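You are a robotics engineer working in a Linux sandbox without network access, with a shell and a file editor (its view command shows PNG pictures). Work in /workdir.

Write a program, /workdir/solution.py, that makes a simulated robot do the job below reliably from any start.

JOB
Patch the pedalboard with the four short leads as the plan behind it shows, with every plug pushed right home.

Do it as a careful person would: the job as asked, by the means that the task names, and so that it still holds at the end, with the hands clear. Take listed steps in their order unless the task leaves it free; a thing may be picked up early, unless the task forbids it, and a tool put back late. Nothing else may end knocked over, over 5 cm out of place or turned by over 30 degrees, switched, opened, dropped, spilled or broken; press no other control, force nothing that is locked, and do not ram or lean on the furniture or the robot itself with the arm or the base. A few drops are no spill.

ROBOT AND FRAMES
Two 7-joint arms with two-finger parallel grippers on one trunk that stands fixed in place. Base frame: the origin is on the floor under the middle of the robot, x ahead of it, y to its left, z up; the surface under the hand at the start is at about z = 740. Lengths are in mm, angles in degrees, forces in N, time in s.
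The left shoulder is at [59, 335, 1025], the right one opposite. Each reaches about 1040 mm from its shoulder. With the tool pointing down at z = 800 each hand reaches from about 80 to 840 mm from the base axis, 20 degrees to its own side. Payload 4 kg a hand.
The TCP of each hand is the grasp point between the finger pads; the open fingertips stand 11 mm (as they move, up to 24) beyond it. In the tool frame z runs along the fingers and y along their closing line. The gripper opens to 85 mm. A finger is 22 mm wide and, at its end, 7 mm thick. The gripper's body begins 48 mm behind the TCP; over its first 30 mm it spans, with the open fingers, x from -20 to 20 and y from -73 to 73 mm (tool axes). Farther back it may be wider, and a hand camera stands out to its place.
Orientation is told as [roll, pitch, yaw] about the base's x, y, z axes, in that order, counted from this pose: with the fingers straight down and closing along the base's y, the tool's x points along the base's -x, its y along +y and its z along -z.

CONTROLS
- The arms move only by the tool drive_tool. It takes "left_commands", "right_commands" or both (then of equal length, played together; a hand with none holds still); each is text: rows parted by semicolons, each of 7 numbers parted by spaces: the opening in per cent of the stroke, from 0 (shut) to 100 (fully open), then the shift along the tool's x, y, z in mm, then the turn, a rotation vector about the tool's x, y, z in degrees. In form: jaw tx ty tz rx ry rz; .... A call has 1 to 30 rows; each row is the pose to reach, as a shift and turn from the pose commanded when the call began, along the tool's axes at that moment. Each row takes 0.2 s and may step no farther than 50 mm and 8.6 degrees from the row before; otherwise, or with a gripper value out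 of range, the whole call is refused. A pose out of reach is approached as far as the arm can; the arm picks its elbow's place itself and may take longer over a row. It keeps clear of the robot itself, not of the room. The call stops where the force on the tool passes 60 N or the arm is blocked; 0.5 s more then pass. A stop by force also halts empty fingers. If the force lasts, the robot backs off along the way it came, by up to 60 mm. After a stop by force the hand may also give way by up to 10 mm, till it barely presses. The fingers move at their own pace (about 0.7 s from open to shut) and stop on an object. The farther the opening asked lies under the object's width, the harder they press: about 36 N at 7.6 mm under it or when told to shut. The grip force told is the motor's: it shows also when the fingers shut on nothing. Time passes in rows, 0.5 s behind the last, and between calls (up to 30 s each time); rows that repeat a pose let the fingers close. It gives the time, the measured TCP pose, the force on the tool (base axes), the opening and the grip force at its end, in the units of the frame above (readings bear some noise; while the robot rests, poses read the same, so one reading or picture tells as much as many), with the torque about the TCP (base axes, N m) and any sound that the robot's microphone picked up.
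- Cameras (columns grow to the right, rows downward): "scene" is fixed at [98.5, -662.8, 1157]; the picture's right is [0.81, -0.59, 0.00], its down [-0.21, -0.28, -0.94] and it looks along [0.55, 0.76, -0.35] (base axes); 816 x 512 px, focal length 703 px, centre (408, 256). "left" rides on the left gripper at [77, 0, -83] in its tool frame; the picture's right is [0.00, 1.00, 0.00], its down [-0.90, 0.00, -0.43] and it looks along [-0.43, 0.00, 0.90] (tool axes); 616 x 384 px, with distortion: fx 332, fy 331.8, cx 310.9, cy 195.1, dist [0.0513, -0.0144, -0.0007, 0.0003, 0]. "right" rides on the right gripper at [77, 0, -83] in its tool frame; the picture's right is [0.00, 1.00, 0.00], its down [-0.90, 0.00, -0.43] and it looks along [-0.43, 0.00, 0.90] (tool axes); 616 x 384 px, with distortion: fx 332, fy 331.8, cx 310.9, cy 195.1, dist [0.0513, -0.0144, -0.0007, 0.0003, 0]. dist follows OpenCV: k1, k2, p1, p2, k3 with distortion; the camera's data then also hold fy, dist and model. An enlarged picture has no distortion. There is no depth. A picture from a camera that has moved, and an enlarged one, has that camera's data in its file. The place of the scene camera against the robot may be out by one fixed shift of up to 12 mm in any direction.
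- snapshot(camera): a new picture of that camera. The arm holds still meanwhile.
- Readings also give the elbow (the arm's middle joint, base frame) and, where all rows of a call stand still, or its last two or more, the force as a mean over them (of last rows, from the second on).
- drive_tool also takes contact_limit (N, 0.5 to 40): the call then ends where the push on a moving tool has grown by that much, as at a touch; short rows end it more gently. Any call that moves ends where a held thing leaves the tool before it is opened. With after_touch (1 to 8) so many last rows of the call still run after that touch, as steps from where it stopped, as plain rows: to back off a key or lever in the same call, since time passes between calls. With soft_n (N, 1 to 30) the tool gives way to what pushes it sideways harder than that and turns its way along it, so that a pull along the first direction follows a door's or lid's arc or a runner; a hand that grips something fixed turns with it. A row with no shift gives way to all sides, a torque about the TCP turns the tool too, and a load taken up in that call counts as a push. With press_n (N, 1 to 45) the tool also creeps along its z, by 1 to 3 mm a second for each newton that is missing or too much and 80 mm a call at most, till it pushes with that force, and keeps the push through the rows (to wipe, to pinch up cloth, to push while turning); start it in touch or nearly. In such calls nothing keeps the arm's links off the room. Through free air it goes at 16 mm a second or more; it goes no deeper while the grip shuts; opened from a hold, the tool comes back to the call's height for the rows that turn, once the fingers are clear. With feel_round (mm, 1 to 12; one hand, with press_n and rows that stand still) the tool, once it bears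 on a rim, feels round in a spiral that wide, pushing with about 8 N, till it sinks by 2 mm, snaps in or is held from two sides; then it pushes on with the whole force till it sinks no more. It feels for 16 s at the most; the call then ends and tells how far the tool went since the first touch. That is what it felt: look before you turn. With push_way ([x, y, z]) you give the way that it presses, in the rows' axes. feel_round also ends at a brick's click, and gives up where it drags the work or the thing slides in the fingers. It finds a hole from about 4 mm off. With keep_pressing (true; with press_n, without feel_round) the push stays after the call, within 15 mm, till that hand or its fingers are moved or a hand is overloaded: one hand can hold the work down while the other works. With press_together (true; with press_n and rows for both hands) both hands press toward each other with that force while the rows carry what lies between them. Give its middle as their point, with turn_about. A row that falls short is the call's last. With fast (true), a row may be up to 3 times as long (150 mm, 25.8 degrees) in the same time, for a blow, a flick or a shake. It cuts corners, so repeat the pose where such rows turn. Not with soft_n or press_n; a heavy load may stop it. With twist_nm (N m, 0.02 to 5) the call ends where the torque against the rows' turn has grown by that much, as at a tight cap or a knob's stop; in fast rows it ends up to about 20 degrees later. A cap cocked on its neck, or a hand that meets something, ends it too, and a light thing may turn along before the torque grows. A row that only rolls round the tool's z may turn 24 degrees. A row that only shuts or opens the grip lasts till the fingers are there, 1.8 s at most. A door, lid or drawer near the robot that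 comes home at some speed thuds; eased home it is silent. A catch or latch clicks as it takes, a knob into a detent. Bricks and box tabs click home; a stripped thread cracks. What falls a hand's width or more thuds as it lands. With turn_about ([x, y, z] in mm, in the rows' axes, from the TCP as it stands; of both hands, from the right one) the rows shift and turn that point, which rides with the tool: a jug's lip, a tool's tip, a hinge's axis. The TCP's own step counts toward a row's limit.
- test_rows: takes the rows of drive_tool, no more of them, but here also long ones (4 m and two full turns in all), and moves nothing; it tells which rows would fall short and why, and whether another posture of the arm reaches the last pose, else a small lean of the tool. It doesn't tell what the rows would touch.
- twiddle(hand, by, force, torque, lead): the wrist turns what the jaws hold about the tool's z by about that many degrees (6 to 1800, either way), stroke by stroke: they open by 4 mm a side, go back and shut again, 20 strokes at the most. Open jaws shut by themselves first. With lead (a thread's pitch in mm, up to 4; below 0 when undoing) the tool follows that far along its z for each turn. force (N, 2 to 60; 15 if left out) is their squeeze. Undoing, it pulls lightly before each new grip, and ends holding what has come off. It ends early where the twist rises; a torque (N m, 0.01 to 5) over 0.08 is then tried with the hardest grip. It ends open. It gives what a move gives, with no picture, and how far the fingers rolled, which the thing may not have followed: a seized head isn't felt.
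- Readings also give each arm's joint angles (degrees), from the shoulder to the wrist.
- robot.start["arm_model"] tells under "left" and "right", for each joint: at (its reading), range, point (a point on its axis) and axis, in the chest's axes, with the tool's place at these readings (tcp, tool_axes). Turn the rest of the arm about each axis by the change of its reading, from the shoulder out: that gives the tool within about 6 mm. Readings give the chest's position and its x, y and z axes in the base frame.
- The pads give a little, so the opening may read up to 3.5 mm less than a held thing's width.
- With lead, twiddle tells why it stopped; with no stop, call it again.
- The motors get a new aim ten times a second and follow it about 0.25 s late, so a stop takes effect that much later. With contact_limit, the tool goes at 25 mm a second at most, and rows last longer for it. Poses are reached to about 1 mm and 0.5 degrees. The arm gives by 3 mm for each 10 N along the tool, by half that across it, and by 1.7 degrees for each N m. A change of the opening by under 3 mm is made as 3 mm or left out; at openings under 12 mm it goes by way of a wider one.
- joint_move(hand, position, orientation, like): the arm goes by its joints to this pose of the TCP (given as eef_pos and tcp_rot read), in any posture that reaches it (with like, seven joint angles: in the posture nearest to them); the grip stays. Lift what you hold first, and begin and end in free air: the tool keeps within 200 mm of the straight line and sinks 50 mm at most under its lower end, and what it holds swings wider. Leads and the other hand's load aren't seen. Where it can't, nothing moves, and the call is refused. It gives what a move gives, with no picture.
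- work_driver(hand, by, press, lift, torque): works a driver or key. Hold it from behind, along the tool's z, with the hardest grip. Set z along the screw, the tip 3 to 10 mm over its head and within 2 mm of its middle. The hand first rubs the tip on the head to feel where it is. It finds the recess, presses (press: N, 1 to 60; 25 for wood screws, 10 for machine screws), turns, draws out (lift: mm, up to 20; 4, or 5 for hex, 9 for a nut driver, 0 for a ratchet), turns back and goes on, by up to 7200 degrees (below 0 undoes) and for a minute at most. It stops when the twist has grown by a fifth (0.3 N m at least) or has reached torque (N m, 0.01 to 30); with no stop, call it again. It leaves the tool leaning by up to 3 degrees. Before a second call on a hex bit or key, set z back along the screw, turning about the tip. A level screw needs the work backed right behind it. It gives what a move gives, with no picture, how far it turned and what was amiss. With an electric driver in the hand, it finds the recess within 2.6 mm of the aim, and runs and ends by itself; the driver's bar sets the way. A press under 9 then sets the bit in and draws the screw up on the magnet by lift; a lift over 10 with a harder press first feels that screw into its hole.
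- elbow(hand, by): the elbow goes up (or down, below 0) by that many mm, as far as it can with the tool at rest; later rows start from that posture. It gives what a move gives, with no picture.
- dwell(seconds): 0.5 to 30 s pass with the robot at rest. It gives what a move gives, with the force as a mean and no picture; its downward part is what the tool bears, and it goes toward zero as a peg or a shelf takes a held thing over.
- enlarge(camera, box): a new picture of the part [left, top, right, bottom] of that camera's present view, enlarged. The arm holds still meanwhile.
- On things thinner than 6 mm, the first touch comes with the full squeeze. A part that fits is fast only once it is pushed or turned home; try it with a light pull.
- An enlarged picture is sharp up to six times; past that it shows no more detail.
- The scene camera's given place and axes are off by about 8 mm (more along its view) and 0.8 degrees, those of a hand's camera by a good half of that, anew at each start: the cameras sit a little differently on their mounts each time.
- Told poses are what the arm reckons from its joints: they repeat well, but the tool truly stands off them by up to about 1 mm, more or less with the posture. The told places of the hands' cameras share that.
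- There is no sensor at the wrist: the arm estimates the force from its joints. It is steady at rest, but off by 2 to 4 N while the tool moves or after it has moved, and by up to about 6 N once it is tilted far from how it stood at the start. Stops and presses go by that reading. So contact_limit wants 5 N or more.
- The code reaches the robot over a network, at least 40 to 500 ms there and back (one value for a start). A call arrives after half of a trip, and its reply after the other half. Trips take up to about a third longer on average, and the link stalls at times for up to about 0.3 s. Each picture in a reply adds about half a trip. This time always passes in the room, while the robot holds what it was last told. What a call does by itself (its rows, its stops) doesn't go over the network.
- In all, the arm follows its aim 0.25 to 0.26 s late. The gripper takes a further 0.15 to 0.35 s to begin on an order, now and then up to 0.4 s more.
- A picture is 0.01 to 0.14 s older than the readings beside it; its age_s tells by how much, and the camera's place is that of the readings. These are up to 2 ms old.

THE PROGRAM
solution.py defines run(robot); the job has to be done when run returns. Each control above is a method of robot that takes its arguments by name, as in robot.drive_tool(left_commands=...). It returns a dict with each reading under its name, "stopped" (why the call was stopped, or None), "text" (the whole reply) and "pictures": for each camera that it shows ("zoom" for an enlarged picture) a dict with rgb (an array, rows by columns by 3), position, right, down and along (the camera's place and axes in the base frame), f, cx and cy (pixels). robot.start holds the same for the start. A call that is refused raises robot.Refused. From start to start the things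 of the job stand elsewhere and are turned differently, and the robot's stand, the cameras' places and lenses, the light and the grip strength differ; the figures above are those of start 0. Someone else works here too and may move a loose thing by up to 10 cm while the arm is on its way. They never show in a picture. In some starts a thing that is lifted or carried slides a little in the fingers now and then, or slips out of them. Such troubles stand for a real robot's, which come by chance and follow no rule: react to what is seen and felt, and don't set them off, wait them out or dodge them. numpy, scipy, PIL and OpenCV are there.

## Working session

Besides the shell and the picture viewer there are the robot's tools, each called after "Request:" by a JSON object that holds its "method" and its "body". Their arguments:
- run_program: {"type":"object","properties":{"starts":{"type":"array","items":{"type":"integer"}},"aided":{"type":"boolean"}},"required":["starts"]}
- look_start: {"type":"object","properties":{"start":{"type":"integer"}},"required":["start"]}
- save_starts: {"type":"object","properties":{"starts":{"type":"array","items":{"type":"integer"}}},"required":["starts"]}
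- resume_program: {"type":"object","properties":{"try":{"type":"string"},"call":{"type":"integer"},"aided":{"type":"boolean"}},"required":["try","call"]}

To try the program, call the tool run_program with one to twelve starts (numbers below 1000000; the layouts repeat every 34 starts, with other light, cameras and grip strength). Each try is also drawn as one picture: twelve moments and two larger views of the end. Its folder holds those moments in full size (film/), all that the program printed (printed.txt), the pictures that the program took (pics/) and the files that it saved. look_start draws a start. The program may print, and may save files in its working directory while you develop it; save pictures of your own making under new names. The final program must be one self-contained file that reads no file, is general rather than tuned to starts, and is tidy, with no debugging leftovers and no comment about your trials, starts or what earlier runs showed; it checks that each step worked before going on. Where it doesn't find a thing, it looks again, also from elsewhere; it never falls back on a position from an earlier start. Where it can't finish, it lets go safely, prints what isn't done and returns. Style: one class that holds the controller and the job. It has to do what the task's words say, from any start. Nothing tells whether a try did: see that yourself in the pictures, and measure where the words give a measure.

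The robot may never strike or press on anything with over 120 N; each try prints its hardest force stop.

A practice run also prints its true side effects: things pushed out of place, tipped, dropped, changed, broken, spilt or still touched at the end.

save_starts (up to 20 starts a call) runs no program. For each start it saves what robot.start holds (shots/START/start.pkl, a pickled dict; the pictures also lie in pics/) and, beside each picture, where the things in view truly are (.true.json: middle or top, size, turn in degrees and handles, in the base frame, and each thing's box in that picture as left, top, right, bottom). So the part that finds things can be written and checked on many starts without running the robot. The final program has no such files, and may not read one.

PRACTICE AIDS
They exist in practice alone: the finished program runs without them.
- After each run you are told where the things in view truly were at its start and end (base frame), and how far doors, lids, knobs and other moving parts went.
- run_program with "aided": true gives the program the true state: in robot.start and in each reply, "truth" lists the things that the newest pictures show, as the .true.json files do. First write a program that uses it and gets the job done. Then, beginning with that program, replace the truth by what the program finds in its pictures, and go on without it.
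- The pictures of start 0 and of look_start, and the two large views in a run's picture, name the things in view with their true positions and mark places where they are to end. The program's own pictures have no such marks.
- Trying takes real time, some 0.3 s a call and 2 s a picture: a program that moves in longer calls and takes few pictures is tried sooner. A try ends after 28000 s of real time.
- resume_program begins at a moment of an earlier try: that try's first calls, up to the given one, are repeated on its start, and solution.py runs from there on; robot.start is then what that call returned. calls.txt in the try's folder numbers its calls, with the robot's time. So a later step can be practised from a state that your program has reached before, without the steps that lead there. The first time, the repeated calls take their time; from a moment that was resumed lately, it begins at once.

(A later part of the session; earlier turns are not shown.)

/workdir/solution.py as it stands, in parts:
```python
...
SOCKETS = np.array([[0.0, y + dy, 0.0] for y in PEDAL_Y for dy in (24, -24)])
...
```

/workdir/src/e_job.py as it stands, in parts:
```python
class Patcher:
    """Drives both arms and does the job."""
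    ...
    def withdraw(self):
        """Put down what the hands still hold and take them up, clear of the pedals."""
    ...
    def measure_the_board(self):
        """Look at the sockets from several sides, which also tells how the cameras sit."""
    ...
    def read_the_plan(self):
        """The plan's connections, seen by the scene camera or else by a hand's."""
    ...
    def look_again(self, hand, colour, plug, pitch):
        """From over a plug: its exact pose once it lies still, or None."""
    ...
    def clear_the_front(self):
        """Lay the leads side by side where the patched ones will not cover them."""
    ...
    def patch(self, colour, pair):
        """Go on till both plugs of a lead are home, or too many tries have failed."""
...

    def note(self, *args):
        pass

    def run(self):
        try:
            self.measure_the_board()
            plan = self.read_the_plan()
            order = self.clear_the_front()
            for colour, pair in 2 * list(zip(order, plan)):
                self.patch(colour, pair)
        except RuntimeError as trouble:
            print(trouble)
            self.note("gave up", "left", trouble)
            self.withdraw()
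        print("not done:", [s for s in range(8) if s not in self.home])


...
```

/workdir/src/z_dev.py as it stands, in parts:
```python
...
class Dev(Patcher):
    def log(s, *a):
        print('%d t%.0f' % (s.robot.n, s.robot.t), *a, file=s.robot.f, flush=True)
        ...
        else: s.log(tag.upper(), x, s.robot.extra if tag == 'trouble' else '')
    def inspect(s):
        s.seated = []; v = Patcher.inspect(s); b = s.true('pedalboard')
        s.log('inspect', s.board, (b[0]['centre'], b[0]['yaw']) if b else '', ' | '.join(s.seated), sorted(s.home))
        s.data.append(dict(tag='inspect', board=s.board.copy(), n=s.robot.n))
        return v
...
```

```bash
cd /workdir && cat src/a_geom.py src/b_1board.py src/b_2plan.py
```

```text
"""Patch a pedalboard with four short leads, as the plan behind it shows."""

from itertools import permutations

import cv2
import numpy as np
from scipy.optimize import least_squares
from scipy.spatial.transform import Rotation

UP = np.array([0.0, 0.0, 1.0])
TOOL_DOWN = np.diag([-1.0, 1.0, -1.0])
SIDE = {"left": 1, "right": -1}
OTHER = {"left": "right", "right": "left"}

# The robot. OUTLINE: back from the shut fingertips, half the thickness, half the width.
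TABLE_GUESS = 740.0
SHOULDER_PLACE, WRIST, LONGEST_STRETCH = np.array([59.0, 335.0, 1025.0]), 309.5, 705.0
POSTURE = [-11, 28, -48, 82, 22, 80, 143]
YAW_MIDDLE, YAW_RANGE = 85.0, 110.0
STROKE, FINGERTIP = 85.0, 24.5
OUTLINE = np.array([[0, 11, 7], [37, 11, 14], [45, 19, 27], [51, 20, 32], [65, 20, 38], [94, 25, 52]])
CAMERA_PLACE = np.array([77.0, 0.0, -83.0])
CAMERA_AXES = np.array([[0, 1, 0], [-0.902, 0, -0.431], [-0.431, 0, 0.902]]).T

# The board's frame lies midway between the sockets: x into the pedals, y left, z up.
SOCKET_HEIGHT = 40.0
PEDAL_Y = (171.0, 57.0, -57.0, -171.0)
PEDAL_HALF_WIDTH, PEDAL_DEPTH, PEDAL_FOOT, PEDAL_TOP = 47.0, 120.0, -20.0, 25.0
PLATE_HALF_WIDTH = 235.0
SOCKETS = np.array([[0.0, y + dy, 0.0] for y in PEDAL_Y for dy in (24, -24)])
HOLE_RADIUS, NUT_RADIUS = 3.7, 6.8

# The plan card's frame lies in the middle of its row of drawn sockets.
CARD_LEAN, DRAWN_HEIGHT = 19.0, 145.0
DRAWN_PEDALS = (151.0, 50.3, -50.3, -151.0)
DRAWN_HALF_WIDTH, DRAWN_FOOT, DRAWN_TOP = 46.0, -11.0, 62.0

# A plug's frame lies in the middle of its barrel, with x toward the tip.
BARREL_RADIUS, PIN_RADIUS = 7.0, 3.2
BOOT_END, BARREL_END, SHOULDER, TIP = -22.5, 12.5, 17.5, 47.5
CABLE_RADIUS = 3.0
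PLUG_SCORE = 0.55
LEADS = ("red", "yellow", "green", "purple")

# Poses before the board: x, y, height over the table, yaw, pitch, lean.
INSPECTING_POSE, SURVEY_POSE, PARKING_POSE = (-80, 135, 215), (-270, 135, 320), (-270, 360, 320)
MEASURING_POSES = (INSPECTING_POSE, (-70, 150, 130, 0, -25, 0), (-60, 130, 115, -15, -15, 35),
                   (-70, 160, 115, 45, -20, 0), (-90, 200, 110, 90, -10, 0))
READING_POSES = ((-40, 125, 210, -10, -52), (-40, 150, 260, -20, -45), (-90, 125, 190, 0, -50))
LAID_DISTANCES, LAID_ASIDE = (130, 255, 315, 360), {"left": 178.0, "right": 206.0}
CLEAR_HEIGHT, HOVER, GRIP_PITCH = 125.0, 85.0, -10.0
HOLDING_FORCES, PUSHING_FORCES = (36, 31, 26), (24, 28, 32, 36)
USUAL_HOLD, AIMING_GAP = np.array([-2.0, 0.0, 19.0, 9.5, 0.0]), 15.0

# Hue (degrees) and least chroma in the plane of log(R/G) and log(B/G).
COLOURS = {"red": (-5, 0.55), "yellow": (-80, 0.58), "green": (-145, 0.4),
           "purple": (62, 0.38), "orange": (-66, 0.8), "blue": (144, 0.5)}


def require(condition, trouble):
    if not condition:
        raise RuntimeError(trouble)


def turn(axes, angles):
    return Rotation.from_euler(axes, angles, degrees=True).as_matrix()


def unit(vector):
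    return vector / np.linalg.norm(vector, axis=-1, keepdims=True)


def grid(*axes):
    """All combinations of the given values, one in each row."""
    return np.stack(np.meshgrid(*axes, indexing="ij"), -1).reshape(-1, len(axes)).astype(float)


def place(poses, points):
    """Points of a level frame in the base frame, for poses (x, y, z, yaw)."""
    poses = np.asarray(poses, float)[..., None, :]
    points = np.atleast_2d(points)
    cos, sin = np.cos(np.radians(poses[..., 3])), np.sin(np.radians(poses[..., 3]))
    x, y, z = points[..., 0], points[..., 1], points[..., 2]
    return poses[..., :3] + np.stack([cos * x - sin * y, sin * x + cos * y, z + 0 * cos], -1)


def within(pose, points):
    """Base-frame points in the level frame (x, y, z, yaw)."""
    return (np.asarray(points, float) - pose[:3]) @ turn("z", pose[3])


# ---------------------------------------------------------------- pictures

def make_view(picture, hand):
    """A picture as an ideal pinhole view, with its camera as the robot tells it."""
    focal = np.array([picture["f"], picture.get("fy", picture["f"])], float)
    centre = np.array([picture["cx"], picture["cy"]], float) - 0.5
    rgb = np.ascontiguousarray(picture["rgb"])
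    if picture.get("dist") is not None:
        matrix = np.array([[focal[0], 0, centre[0]], [0, focal[1], centre[1]], [0, 0, 1]])
        maps = cv2.initUndistortRectifyMap(matrix, np.array(picture["dist"], float), None, matrix,
                                           rgb.shape[1::-1], cv2.CV_32FC1)
        rgb = cv2.remap(rgb, *maps, cv2.INTER_CUBIC, borderMode=cv2.BORDER_REPLICATE)
    axes = np.array([picture["right"], picture["down"], picture["along"]], float).T
    return {"rgb": rgb.astype(np.float32), "focal": focal, "centre": centre, "hand": hand,
            "eye": np.array(picture["position"], float), "axes": axes, "maps": {}}


def remount(view, mount):
    """The view with its camera shifted (mm) and turned (degrees) in its own axes."""
    twist = Rotation.from_rotvec(mount[3:], degrees=True).as_matrix()
    return dict(view, eye=view["eye"] + view["axes"] @ mount[:3], axes=view["axes"] @ twist)


def project(view, points):
    local = (points - view["eye"]) @ view["axes"]
    return local[..., :2] / np.maximum(local[..., 2:], 1e-3) * view["focal"] + view["centre"]


def picture_size(view):
    return np.array(view["rgb"].shape[1::-1])


def in_picture(view, points, border=0):
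    pixels = project(view, points)
    return ((pixels >= border) & (pixels <= picture_size(view) - 1 - border)).all(-1)


def read_pixels(image, pixels):
    """Interpolated values of an image at any array of pixels; zero outside it."""
    flat = np.clip(pixels.reshape(-1, 2), -9, 9999).astype(np.float32)
    padded = np.concatenate([flat, np.zeros((-len(flat) % 512, 2), np.float32)])
    values = cv2.remap(image, padded.reshape(-1, 512, 2), None, cv2.INTER_LINEAR)
    return values.reshape(len(padded), -1)[:len(flat)].reshape(pixels.shape[:-1] + image.shape[2:])


def sample(view, image, points):
    return read_pixels(image, project(view, points))


def colour_map(view, name):
    """How surely each pixel has the named colour, from 0 to 1."""
    if name not in view["maps"]:
        log = np.log(cv2.GaussianBlur(view["rgb"], (0, 0), 0.7) + 8)
        a, b = log[..., 0] - log[..., 1], log[..., 2] - log[..., 1]
        hue, least = COLOURS[name]
        off = np.abs((np.degrees(np.arctan2(b, a)) - hue + 180) % 360 - 180)
        strong = np.clip((np.hypot(a, b) - least) / 0.3 + 0.5, 0, 1)
        view["maps"][name] = (strong * np.clip((32 - off) / 12, 0, 1)).astype(np.float32)
    return view["maps"][name]


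def tint_at(views, colours, points):
    """How surely any of the views shows one of these colours at the points."""
    return np.max([sample(view, colour_map(view, colour), points) for view in views for colour in colours], 0)


def brightness(view):
    if "light" not in view["maps"]:
        view["maps"]["light"] = np.log(cv2.GaussianBlur(view["rgb"].mean(2), (0, 0), 0.7) + 8)
    return view["maps"]["light"]


# ---------------------------------------------------------------- the board

def socket_response(view, board, socket, reach):
    """How much the face looks like a dark hole in a ring, round where a socket should be."""
    step = 0.25
    ring = np.arange(-NUT_RADIUS, NUT_RADIUS + step, step)
    ring -= ring.mean()
    radius = np.hypot(*np.meshgrid(ring, ring))
    mask = (radius <= NUT_RADIUS).astype(np.float32)
    template = np.clip((radius - HOLE_RADIUS) / 1.2 + 0.5, 0, 1).astype(np.float32)
    shifts = np.arange(-reach, reach + step / 2, step)
    span = np.arange(len(shifts) + len(ring) - 1) * step
    span -= span.mean()
    pixels = project(view, place(board, SOCKETS[socket] + grid([0], span, span)))
    patch = read_pixels(np.sqrt(view["rgb"].max(2)), pixels.clip(0, picture_size(view) - 1)).reshape(len(span), -1)
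    patch[::2] += 0.2  # Fine stripes, so that a blank patch matches nothing.
    match = cv2.matchTemplate(patch, template, cv2.TM_CCOEFF_NORMED, mask=mask)
    return np.clip(np.nan_to_num(match), -1, 1), shifts


def find_sockets(view, board, sockets, reach, least=0.72):
    """The pixels of those empty sockets that the view shows clearly."""
    sockets = [s for s in sockets if in_picture(view, place(board, SOCKETS[s]), 4)[0]]
    found = {}
    if not sockets:
        return found
    responses, shifts = zip(*(socket_response(view, board, s, reach) for s in sockets))
    shifts = shifts[0]
    total = sum(cv2.dilate(np.maximum(r, 0), np.ones((9, 9))) ** 3 for r in responses)
    i, j = np.unravel_index(total.argmax(), total.shape)
    near = np.hypot(*np.meshgrid(shifts - shifts[i], shifts - shifts[j], indexing="ij")) < 4
    for socket, response in zip(sockets, responses):
        best = response[near].max()
        if best > least:
            weight = np.where(near, np.maximum(response - best + 0.06, 0), 0)
            offset = np.array([0, weight.sum(1) @ shifts, weight.sum(0) @ shifts]) / weight.sum()
            found[socket] = project(view, place(board, SOCKETS[socket] + offset))[0]
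    return found


def pedal_score(views, poses, margin):
    """How well the blue and the orange pedal fill their outlines, for many board poses."""
    half, front, top = PEDAL_HALF_WIDTH, PEDAL_FOOT, PEDAL_TOP
    across, deep = np.linspace(-half + margin, half - margin, 5), np.linspace(8, 110, 5)
    inside = np.concatenate([grid([0], across, [front + margin, top - margin]),
                             grid(deep, [margin - half, half - margin], [top])])
    outside = np.concatenate([grid([-margin], across, [front - margin]),
                              grid([PEDAL_DEPTH + 2 * margin], across, [top]),
                              grid(deep, [-half - margin, half + margin], [top])])
    score = np.zeros(len(poses))
    for view in views:
        for colour, y in (("blue", PEDAL_Y[2]), ("orange", PEDAL_Y[3])):
            image = colour_map(view, colour)
            score += sample(view, image, place(poses, inside + [5, y, 0])).mean(1)
            score -= sample(view, image, place(poses, outside + [5, y, 0])).mean(1)
    return score


def find_board(views, height):
    """The board's rough pose from its coloured pedals, or None."""
    poses = grid(np.arange(450, 900, 12), np.arange(-330, 330, 12), [height], np.arange(-16, 17, 8))
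    for step in (8, 4, 2):
        best = poses[pedal_score(views, poses, step + 2).argmax()]
        shifts = np.arange(-4, 5) * step / 2
        poses = best + grid(shifts, shifts, [0], shifts / 3)
    score = pedal_score(views, poses, 3)
    return poses[score > score.max() - 0.03].mean(0) if score.max() > 0.7 else None


def ray_offsets(view, board, found):
    """How far (mm) the sight lines to the found sockets pass from the board's sockets."""
    points = place(board, SOCKETS[list(found)])
    depth = (points - view["eye"]) @ view["axes"][:, 2]
    return ((project(view, points) - list(found.values())) / view["focal"] * depth[:, None]).ravel()


def calibrate(sights, board):
    """The board's pose and both cameras' true seats, from sockets seen from many sides."""
    def residuals(guess):
        mounts = dict(zip(SIDE, guess[4:].reshape(2, 6)))
        offsets = [ray_offsets(remount(view, mounts[view["hand"]]), guess[:4], found) / 0.4
                   for view, found in sights]
        return np.concatenate(offsets + [guess[4:] / np.tile([4, 4, 4, 0.5, 0.5, 0.5], 2)])

    fit = least_squares(residuals, np.append(board, np.zeros(12)), loss="soft_l1")
    return fit.x[:4], dict(zip(SIDE, fit.x[4:].reshape(2, 6))), 0.4 * np.median(np.abs(fit.fun))


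def follow_board(sights, board):
    """The board's pose, slid and turned on the table to fit the sockets seen."""
    def residuals(change):
        moved = board + np.insert(change, 2, 0)
        offsets = [ray_offsets(view, moved, found) / 0.6 for view, found in sights]
        return np.concatenate(offsets + [change / [8, 8, 0.7]])

    return board + np.insert(least_squares(residuals, np.zeros(3), loss="soft_l1").x, 2, 0)



# ---------------------------------------------------------------- the plan

def on_card(poses, marks):
    """Base-frame points of marks (to the left, up the slope) on the leaning card."""
    lean = np.radians(CARD_LEAN)
    return place(poses, marks @ np.array([[0, 1, 0], [np.sin(lean), 0, np.cos(lean)]]))


def card_score(view, poses, margin):
    """How well the drawn black, blue and orange pedals fill their outlines, for many card poses."""
    def contrast(image, middle):
        inside, outside = (read_pixels(image, project(view, on_card(poses, marks + [middle, 0]))).mean(1)
                           for marks in (outline(-margin), outline(min(margin, 5))))
        return inside - outside

    def outline(grown):
        sides, ends = [-DRAWN_HALF_WIDTH - grown, DRAWN_HALF_WIDTH + grown], [DRAWN_FOOT - grown, DRAWN_TOP + grown]
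        return np.concatenate([grid(sides, [0, 15, 30, 45]), grid([-35, -12, 0, 12, 35], ends)])

    return (contrast(colour_map(view, "blue"), DRAWN_PEDALS[2]) + contrast(colour_map(view, "orange"), DRAWN_PEDALS[3])
            + np.clip(-contrast(brightness(view), DRAWN_PEDALS[0]) / 1.5, 0, 1))


def find_card(view, board):
    """The pose behind the board at which the plan card fits the picture best."""
    row = np.append(place(board, [230, 0, DRAWN_HEIGHT - SOCKET_HEIGHT])[0], board[3])
    poses, margin = row + grid(np.arange(-120, 121, 15), np.arange(-240, 241, 8), np.arange(-32, 33, 8), [0]), 8
    for step in (3, 2, 2, 1, 1, 0.5):
        card = poses[card_score(view, poses, margin).argmax()]
        poses, margin = card + step * grid(*[np.arange(-3, 4)] * 4) * [3, 3, 1, 1], step + 2
    return poses[card_score(view, poses, margin).argmax()]


def read_plan(view, board):
    """The pairs of sockets that the plan's wires join, in the signal's order, or None."""
    across, down = np.arange(-200, 201), np.arange(DRAWN_FOOT - 5, -110, -1)
    light = sample(view, brightness(view), on_card(find_card(view, board), grid(across, down))).reshape(len(across), -1)
    paper = cv2.dilate(cv2.GaussianBlur(light, (0, 0), 3), np.ones((31, 31)))
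    ink = cv2.dilate((light < paper - 0.22).astype(np.uint8), np.ones((15, 9)))
    columns = [round(middle + dy) - across[0] for middle in DRAWN_PEDALS for dy in (23, -23)]
    corners = [np.array([column, ink[column].argmin() - 6]) for column in columns]
    joined = {}
    for (first, begin), (second, end) in permutations(enumerate(corners), 2):
        wire = np.linspace(begin, end, 100).round().astype(int)
        if abs(begin[1] - end[1]) < 9 and begin[1] > 3 and ink[wire[:, 0], wire[:, 1]].mean() > 0.96:
            joined.setdefault(first, []).append(second)
    if [len(ends) for ends in joined.values()] != [1] * len(SOCKETS):
        return None
    pairs, source = [], 0
    for _ in LEADS:
        pairs.append((source, joined[source][0]))
        source = joined[source][0] ^ 1
    return pairs if len(np.unique(pairs)) == len(SOCKETS) else None
```

```bash
cd /workdir && cat src/c_plug.py src/d_hand.py; cat rep.py
```

```text
# ---------------------------------------------------------------- plugs

def on_plug(view, middles, axes, marks):
    """Pixels of marks (along, radius, angle from the camera's side) on many plugs."""
    middles, axes = np.atleast_2d(middles)[:, None], np.atleast_2d(axes)[:, None]
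    beside = unit(np.cross(axes, view["eye"] - middles))
    facing = np.cross(beside, axes)
    along, radius, angle = marks[:, :1], marks[:, 1:2], np.radians(marks[:, 2:])
    return project(view, middles + along * axes + radius * (np.cos(angle) * facing + np.sin(angle) * beside))


def heading_axis(heading):
    heading = np.radians(heading)
    return np.stack([np.cos(heading), np.sin(heading), 0 * heading], -1)


def plug_score(view, colour, middles, axes):
    """How well plugs at these places match the picture: about 1 at best."""
    def mean(image, *marks):
        return read_pixels(image, on_plug(view, middles, axes, grid(*marks))).mean(1)

    tint, light = colour_map(view, colour), brightness(view)
    along, round_it = np.linspace(-11, 11, 6), [-45, 0, 45]
    barrel = mean(tint, along, [BARREL_RADIUS], [-55, -25, 25, 55])
    flanks = mean(tint, along, [BARREL_RADIUS + 2], [-90, 90])
    flanks += mean(tint, np.linspace(-10, 40, 8), [14, 20], [-90, 90])
    ends = (mean(tint, [14.5, 16.5], [BARREL_RADIUS], round_it) + mean(tint, [-17, -19], [4], round_it)) / 2
    cable = mean(tint, [-27, -31], [0], [0]) - mean(tint, [27, 35], [0], [0])
    boot = mean(light, [15, 16], [BARREL_RADIUS], round_it) - mean(light, [-17, -19], [4], round_it)
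    return 0.7 * (barrel - flanks - 0.6 * ends) + 0.15 * cable + 0.15 * np.clip(boot, -1, 1)


def fit_lying_plug(view, colour, middle):
    """Score and pose (x, y, z, heading) of the plug that lies about there."""
    poses = np.append(middle, 0) + grid([-4, 0, 4], [-4, 0, 4], [0], np.arange(-180, 180, 12))
    for step in (1.6, 0.6, 0.25):
        score = plug_score(view, colour, poses[:, :3], heading_axis(poses[:, 3]))
        shifts = np.arange(-3, 4) * step
        poses = poses[score.argmax()] + grid(shifts, shifts, [0], shifts * 3)
    score = plug_score(view, colour, poses[:, :3], heading_axis(poses[:, 3]))
    return score.max(), poses[score > score.max() - 0.01].mean(0)


def find_plugs(view, colour, table):
    """Scores and poses of all that looks like a plug of this colour on the table."""
    step = 1.5
    xs, ys = np.arange(150, 900, step), np.arange(-600, 600, step)
    points = grid(xs, ys, [table + BARREL_RADIUS]).reshape(len(xs), len(ys), 3)
    tint = (sample(view, colour_map(view, colour), points) > 0.5).astype(np.uint8)
    depth = cv2.distanceTransform(tint, cv2.DIST_L2, 5) * step
    count, labels, stats, middles = cv2.connectedComponentsWithStats((depth > 4.5).astype(np.uint8))
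    found = []
    for label in range(1, count):
        if 30 < stats[label, cv2.CC_STAT_AREA] * step ** 2 < 700:
            column, row = middles[label].round().astype(int)
            score, pose = fit_lying_plug(view, colour, points[row, column])
            if score > PLUG_SCORE and in_picture(view, place(pose, [[-20, 0, 0], [18, 0, 0]])).all():
                found.append((score, pose))
    return found


def outline_score(view, middles, axes, reach):
    """How strongly the picture changes across the outlines of plugs at these places."""
    sides, round_it = [-90, 90], np.linspace(-60, 60, 7)
    lengthwise = np.concatenate([grid(np.linspace(26, 45, 9), [PIN_RADIUS], sides),
                                 grid([-10, -5, 0, 5, 11, 13.5, 15, 16.5], [BARREL_RADIUS], sides),
                                 grid([-21], [3.2], sides), grid([-18], [3.55], sides), grid([-15], [3.9], sides)])
    rings = np.concatenate([grid([BARREL_END, SHOULDER], [BARREL_RADIUS], round_it),
                            grid([-BARREL_END], [4.2], round_it), grid([BOOT_END], [2.5], round_it),
                            grid([TIP], [1.8], round_it[::2])])
    marks = np.concatenate([lengthwise, rings])
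    across = np.concatenate([lengthwise * 0 + [0, reach, 0], rings * 0 + [1.3 * reach, 0, 0]])
    if "root" not in view["maps"]:
        view["maps"]["root"] = np.sqrt(cv2.GaussianBlur(view["rgb"], (0, 0), 1.0).clip(0))
    inner, outer = (read_pixels(view["maps"]["root"], on_plug(view, middles, axes, marks + way * across))
                    for way in (-1, 1))
    contrast = np.linalg.norm(inner - outer, axis=-1)
    return (contrast / (contrast + 2)).mean(1)


def barrel_score(view, colour, middles, axes):
    """How well the barrel's colour begins and ends where it should on such plugs."""
    def tint(*marks):
        return read_pixels(colour_map(view, colour), on_plug(view, middles, axes, grid(*marks))).mean(1)

    return (tint([-11, -6, 0, 6, 11], [BARREL_RADIUS], [-40, 0, 40])
            - tint([14, 16], [BARREL_RADIUS], [-40, 0, 40]) / 2 - tint([-15, -20], [3.5], [0]) / 2)


def held_axis(holds):
    """A plug's axis in the tool's frame. A hold is its middle there, its tilt and its skew."""
    tilt, skew = np.radians(holds[..., 3]), np.radians(holds[..., 4])
    return np.stack([-np.cos(tilt) * np.cos(skew), np.sin(skew), np.sin(tilt) * np.cos(skew)], -1)


def fit_held_plug(views, colour, origin, axes):
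    """Score and hold of the plug in a hand; the first view is that hand's own."""
    def score(holds, reach):
        middles, ways = origin + holds[:, :3] @ axes.T, held_axis(holds) @ axes.T
        outlines = np.mean([outline_score(view, middles, ways, reach) for view in views], 0)
        return outlines + 0.2 * barrel_score(views[0], colour, middles, ways)

    holds = grid(np.arange(-20, 21, 1.5), [0], np.arange(7, 27, 1.5), np.arange(-30, 51, 3), [0])
    fits = []
    for hold in holds[np.argsort(-score(holds, 1.3))[:8]]:
        for step, reach in ((0.8, 1.0), (0.5, 0.7), (0.3, 0.5), (0.2, 0.5)):
            near = hold + step * grid(*[[-1, 0, 1]] * 3, [-2.5, 0, 2.5], [-1.5, 0, 1.5])
            scores = score(near, reach)
            hold = near[scores.argmax()]
        fits.append((scores.max(), hold))
    return max(fits, key=lambda fit: fit[0])


def fit_seated_plug(view, colour, board, socket):
    """Score of a plug of that colour in a socket, and how far it stands out from home."""
    shifts = grid(np.arange(-8, 28, 0.4), np.arange(-3, 3.5, 1), [0])
    middles = place(board, SOCKETS[socket] - [SHOULDER, 0, 0] - shifts)
    score = barrel_score(view, colour, middles, heading_axis(board[3]))
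    return score.max(), shifts[score > score.max() - 0.04, 0].mean()


def caught_at(views, colour, board):
    """Where along the board a lead lies hard against its foot, or None."""
    ys = np.arange(-PLATE_HALF_WIDTH, PLATE_HALF_WIDTH + 1, 5)
    points = place(board, grid([-CABLE_RADIUS], ys, [CABLE_RADIUS - SOCKET_HEIGHT]))
    touching = tint_at(views, [colour], points) > 0.5
    return ys[touching].mean() if touching.any() else None


def trace_cable(views, colour, plug):
    """Poses along a lying plug's cable, each heading toward the plug."""
    pose = np.append(place(plug, [BOOT_END, 0, CABLE_RADIUS - BARREL_RADIUS])[0], plug[3])
    poses = []
    for _ in range(15):
        ways = pose + grid([0], [0], [0], np.arange(-36, 37, 4))
        score = tint_at(views, [colour], place(ways, grid([-5, -10, -15, -20], [0], [0]))).mean(1)
        if score.max() < 0.4:
            break
        pose = ways[score > score.max() - 0.05].mean(0)
        pose[:3] = place(pose, [-10, 0, 0])[0]
        poses.append(pose)
    return poses


def clutter(views, colour, poses, along, across):
    """How much of the other leads lies in a box round each of these poses."""
    box = grid(np.arange(*along, 4), np.arange(-across, across + 1, 3), [0])
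    return tint_at(views, set(LEADS) - {colour}, place(poses, box)).sum(-1)

# ---------------------------------------------------------------- hands
# A hand's pose is (x, y, z, yaw, pitch, lean): it leans to the left of the way it heads.

def attitude(pose):
    return turn("ZXY", [pose[3], -pose[5], pose[4]]) @ TOOL_DOWN


def own_yaw(hand, yaw):
    """The same heading, as near as can be to the middle of that wrist's range."""
    middle = YAW_MIDDLE * SIDE[hand]
    return (yaw - middle + 180) % 360 - 180 + middle


def hand_pose(point, in_tool, angles):
    """The pose that brings a point of the tool to a point of the room."""
    pose = np.concatenate([point, angles])
    pose[:3] -= attitude(pose) @ in_tool
    return pose


def shifted(pose, shift):
    return pose + np.append(shift, [0, 0, 0])


def raised(pose, height):
    return shifted(pose, height * UP)


def drawn_back(pose, distance):
    """The pose, moved back along its fingers."""
    return shifted(pose, -distance * attitude(pose)[:, 2])


def on_held_plug(hold, along):
    """A point on a held plug's axis, in the tool's frame."""
    return hold[:3] + along * held_axis(hold)


def can_turn_to(hand, heading):
    return abs(own_yaw(hand, heading) - YAW_MIDDLE * SIDE[hand]) <= YAW_RANGE


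def hand_for(socket, wish):
    """The hand that plugs into a socket. At the outer pedals only one leaves the other room to hold on."""
    y = SOCKETS[socket, 1]
    return wish if abs(y) < 100 else "left" if y > 0 else "right"


def stretch(hand, pose):
    """The distance from the shoulder to the wrist."""
    wrist = pose[:3] - WRIST * attitude(pose)[:, 2]
    return np.linalg.norm(wrist - SHOULDER_PLACE * [1, SIDE[hand], 1])


def room_from_board(board, filled, pose, opening):
    """The gap between the gripper and the pedalboard with the plugs in its filled sockets."""
    outline = np.array([np.interp(np.arange(0, 95, 3), OUTLINE[:, 0], column) for column in OUTLINE.T]).T
    corners = [[x * thick, y * (wide + opening / 2), FINGERTIP - back]
               for back, thick, wide in outline for x in (-1, 0, 1) for y in np.linspace(-1, 1, 7)]
    x, y, z = within(board, pose[:3] + corners @ attitude(pose).T).T
    blocks = [(0, 0, PEDAL_Y[0] + PEDAL_HALF_WIDTH, PEDAL_TOP), (0, 0, PLATE_HALF_WIDTH, PEDAL_FOOT)]
    blocks += [(BOOT_END - SHOULDER, SOCKETS[socket, 1], BARREL_RADIUS, BARREL_RADIUS) for socket in filled]
    return min(np.max([front - x, np.abs(y - middle) - half, z - top], 0).min() for front, middle, half, top in blocks)


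def lowest_corner(angles, opening):
    """How far the fingertips' lowest corner lies under the tool centre point."""
    axes = attitude(np.append([0, 0, 0], angles))
    return np.abs(axes[2]) @ [OUTLINE[0, 1], OUTLINE[0, 2] + opening / 2, FINGERTIP]

# compact report of runs: python3 rep.py 013
import sys,glob,re,pickle,numpy as np
for d in sorted(glob.glob(f'runs/{sys.argv[1]}_*')):
    L=open(d+'/log.txt').read().split('\n'); print('==',d[5:],open(d+'/printed.txt').read().strip().split('\n')[-2:])
    ins=[l for l in L if ' inspect ' in l]; sq=lambda l:re.sub(' +',' ',l)
    if ins: print('  board',sq(ins[0]).split('inspect')[1][:28],'->',re.sub(r'\(.*\)','',sq(ins[-1]).split('inspect')[1]))
    for l in L:
        w=l.split()
        if len(w)<3: continue
        t=w[2]; show=t in('TROUBLE','UNSEEN','GAVE','UNWIND','feel','pulled','TUG') or (t=='CAUGHT' and 'None' not in l) or (t=='PLAN' and 'None' in l) or (t=='hold' and 'stopped' in l) or w[0]=='File' or 'Error' in l
        num=lambda k:[float(x) for x in re.findall(r'-?\d+\.?\d*',l.split(k)[1].split(']')[0])]
        if t=='touch': show=num(' d ')[2]>0
        if t=='grip': show=abs(float(l.split(']')[2].split()[0])-14)>1
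        if t=='align': h=[float(x) for x in l.split('[')[1].split(']')[0].split()]; show=w[-1]=='False' or float(w[6])<.6 or abs(h[0]+2)>4 or abs(h[3]-10)>5 or abs(h[2]-19.5)>4
        if t=='HOLDSEE': show='set()' in l
        if t=='CLUTTER': show=float(w[3])>3
        if t=='firm': show=w[4] in('32','36')
        if t=='measured': show=float(w[-1])>.3
        if show: print('  ',sq(l)[:int(sys.argv[2]) if len(sys.argv)>2 else 190])
```

```bash
cd /workdir && python3 - <<'E'
import re
p='src/e_job.py'; s=open(p).read()
old=s[s.index("    def run(self):\n"):]
new='''    def give_up(self, trouble):
        """Say why, let go of everything and take the hands up as far as they will go."""
        print("giving up:", trouble)
        self.note("gave up", "left", trouble)
        try:
            self.withdraw()
        except RuntimeError as hindrance:
            print("the hands may not be clear:", hindrance)

    def run(self):
        try:
            self.measure_the_board()
            plan = self.read_the_plan()
            order = self.clear_the_front()
            for colour, pair in 2 * list(zip(order, plan)):
                self.patch(colour, pair)
        except RuntimeError as trouble:
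            self.give_up(trouble)
        for socket in sorted(set(range(len(SOCKETS))) - self.home):
            print(f"not done: no plug is home in socket {socket + 1}, counted from the left")


def run(robot):
    Patcher(robot).run()
'''
s=s.replace(old,new)
open(p,'w').write(s)
E
cat > build.sh <<'E'
#!/bin/bash
cd /workdir
if [ "$1" = final ]; then
cat src/[a-y]_*.py | python3 -c "
import sys,re
s=sys.stdin.read()
s=s.replace('    def note(self, *args):\n        pass\n\n','')
s=re.sub(r'(?m)^ *self\.note\(.*\n','',s)
s=re.sub(r'\n{2,}(# -{60,})',r'\n\n\n\1',s)
sys.stdout.write(s.rstrip()+'\n')" > solution.py
else cat src/[a-z]_*.py > solution.py; fi
python3 -m py_compile solution.py && wc -l solution.py
E
./build.sh final; grep -n "note" solution.py; awk 'length>120{print FILENAME": "FNR": "length}' solution.py
python3 - <<'E'
import ast,re
s=open('/workdir/solution.py').read(); t=ast.parse(s)
names=set()
for n in t.body:
    if isinstance(n,ast.Assign):
        for x in ast.walk(n.targets[0]):
            if isinstance(x,ast.Name): names.add(x.id)
    elif isinstance(n,ast.FunctionDef): names.add(n.name)
    elif isinstance(n,ast.ClassDef):
        for m in n.body:
            if isinstance(m,ast.FunctionDef): names.add(m.name)
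for n in sorted(names):
    if len(re.findall(r'\b'+n+r'\b',s))<2: print('unused',n)
for f in ast.walk(t):
    if isinstance(f,ast.FunctionDef):
        st={x.id for x in ast.walk(f) if isinstance(x,ast.Name) and isinstance(x.ctx,ast.Store)}|{a.arg for a in f.args.args}
        ld={x.id for x in ast.walk(f) if isinstance(x,ast.Name) and isinstance(x.ctx,ast.Load)}
        if st-ld-{'_','self'}: print(f.name,st-ld)
E
ls runs | tail -12; ls runs/018_start5
```

```text
1144 solution.py
unused __init__
find_plugs {'labels'}
017_start28
017_start29
017_start30
017_start31
018_start0
018_start11
018_start14
018_start24
018_start26
018_start32
018_start33
018_start5
calls.txt
data.pkl
detail.txt
film
film.png
log.txt
pics
printed.txt
solution.py
```

View /workdir/runs/018_start14/film.png

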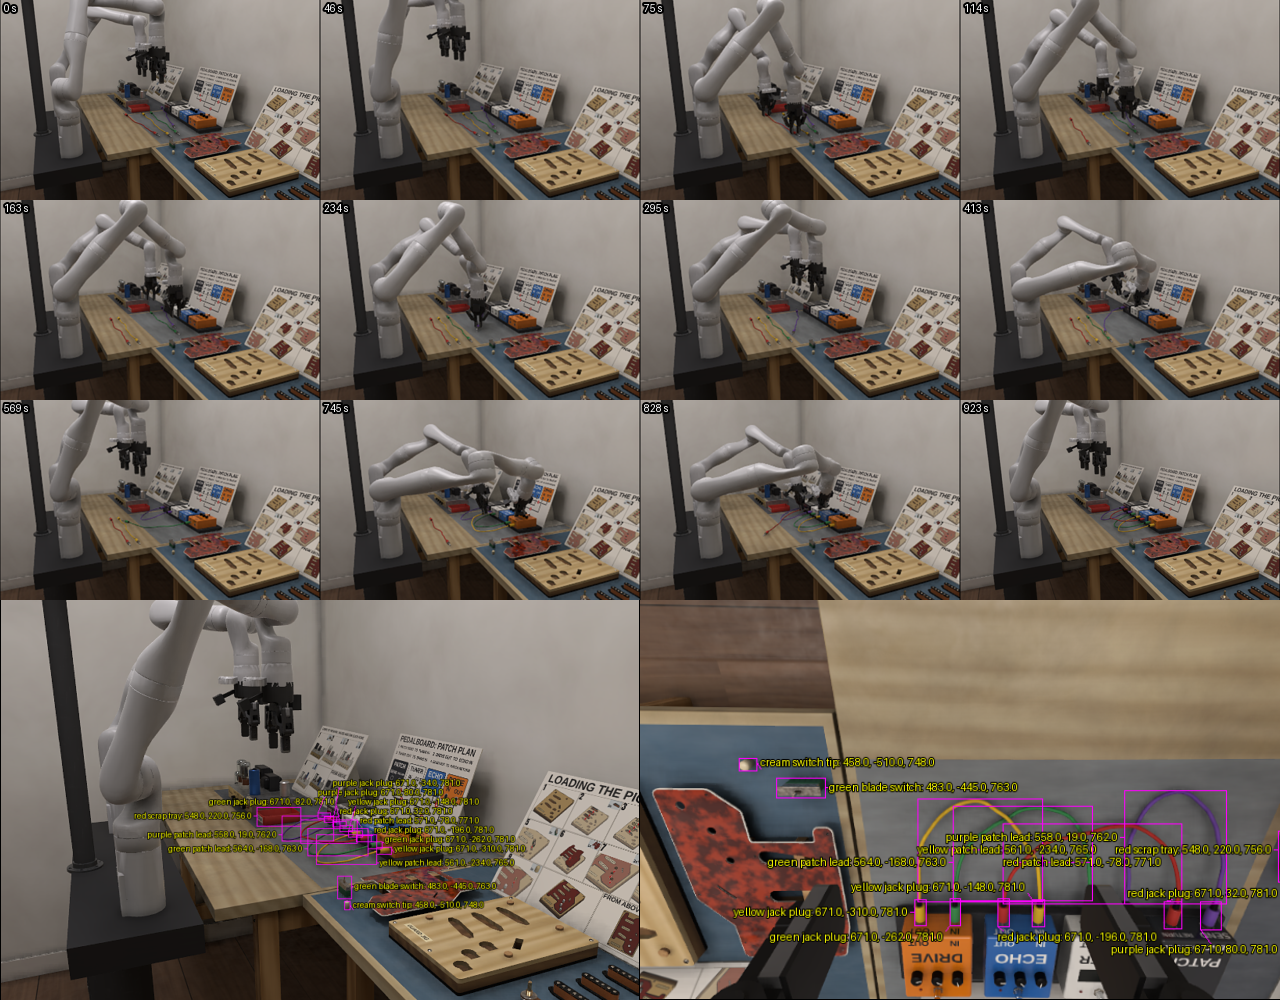

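```bash
cd /workdir && sed -i 's/count, labels, stats, middles = /count, _, stats, middles = /' src/c_plug.py && python3 - <<'E'
p='/workdir/src/z_dev.py'; s=open(p).read()
s=s.replace("    def inspect(s):","""    def look_again(s, hand, colour, plug, pitch):
        r = Patcher.look_again(s, hand, colour, plug, pitch)
        if r is not None and np.linalg.norm(r[:3] - plug[:3]) > 10: s.log('TROUBLE shifted', colour, plug, r)
        return r
    def inspect(s):""")
open(p,'w').write(s)
E
./build.sh
```

```text
1228 solution.py
```

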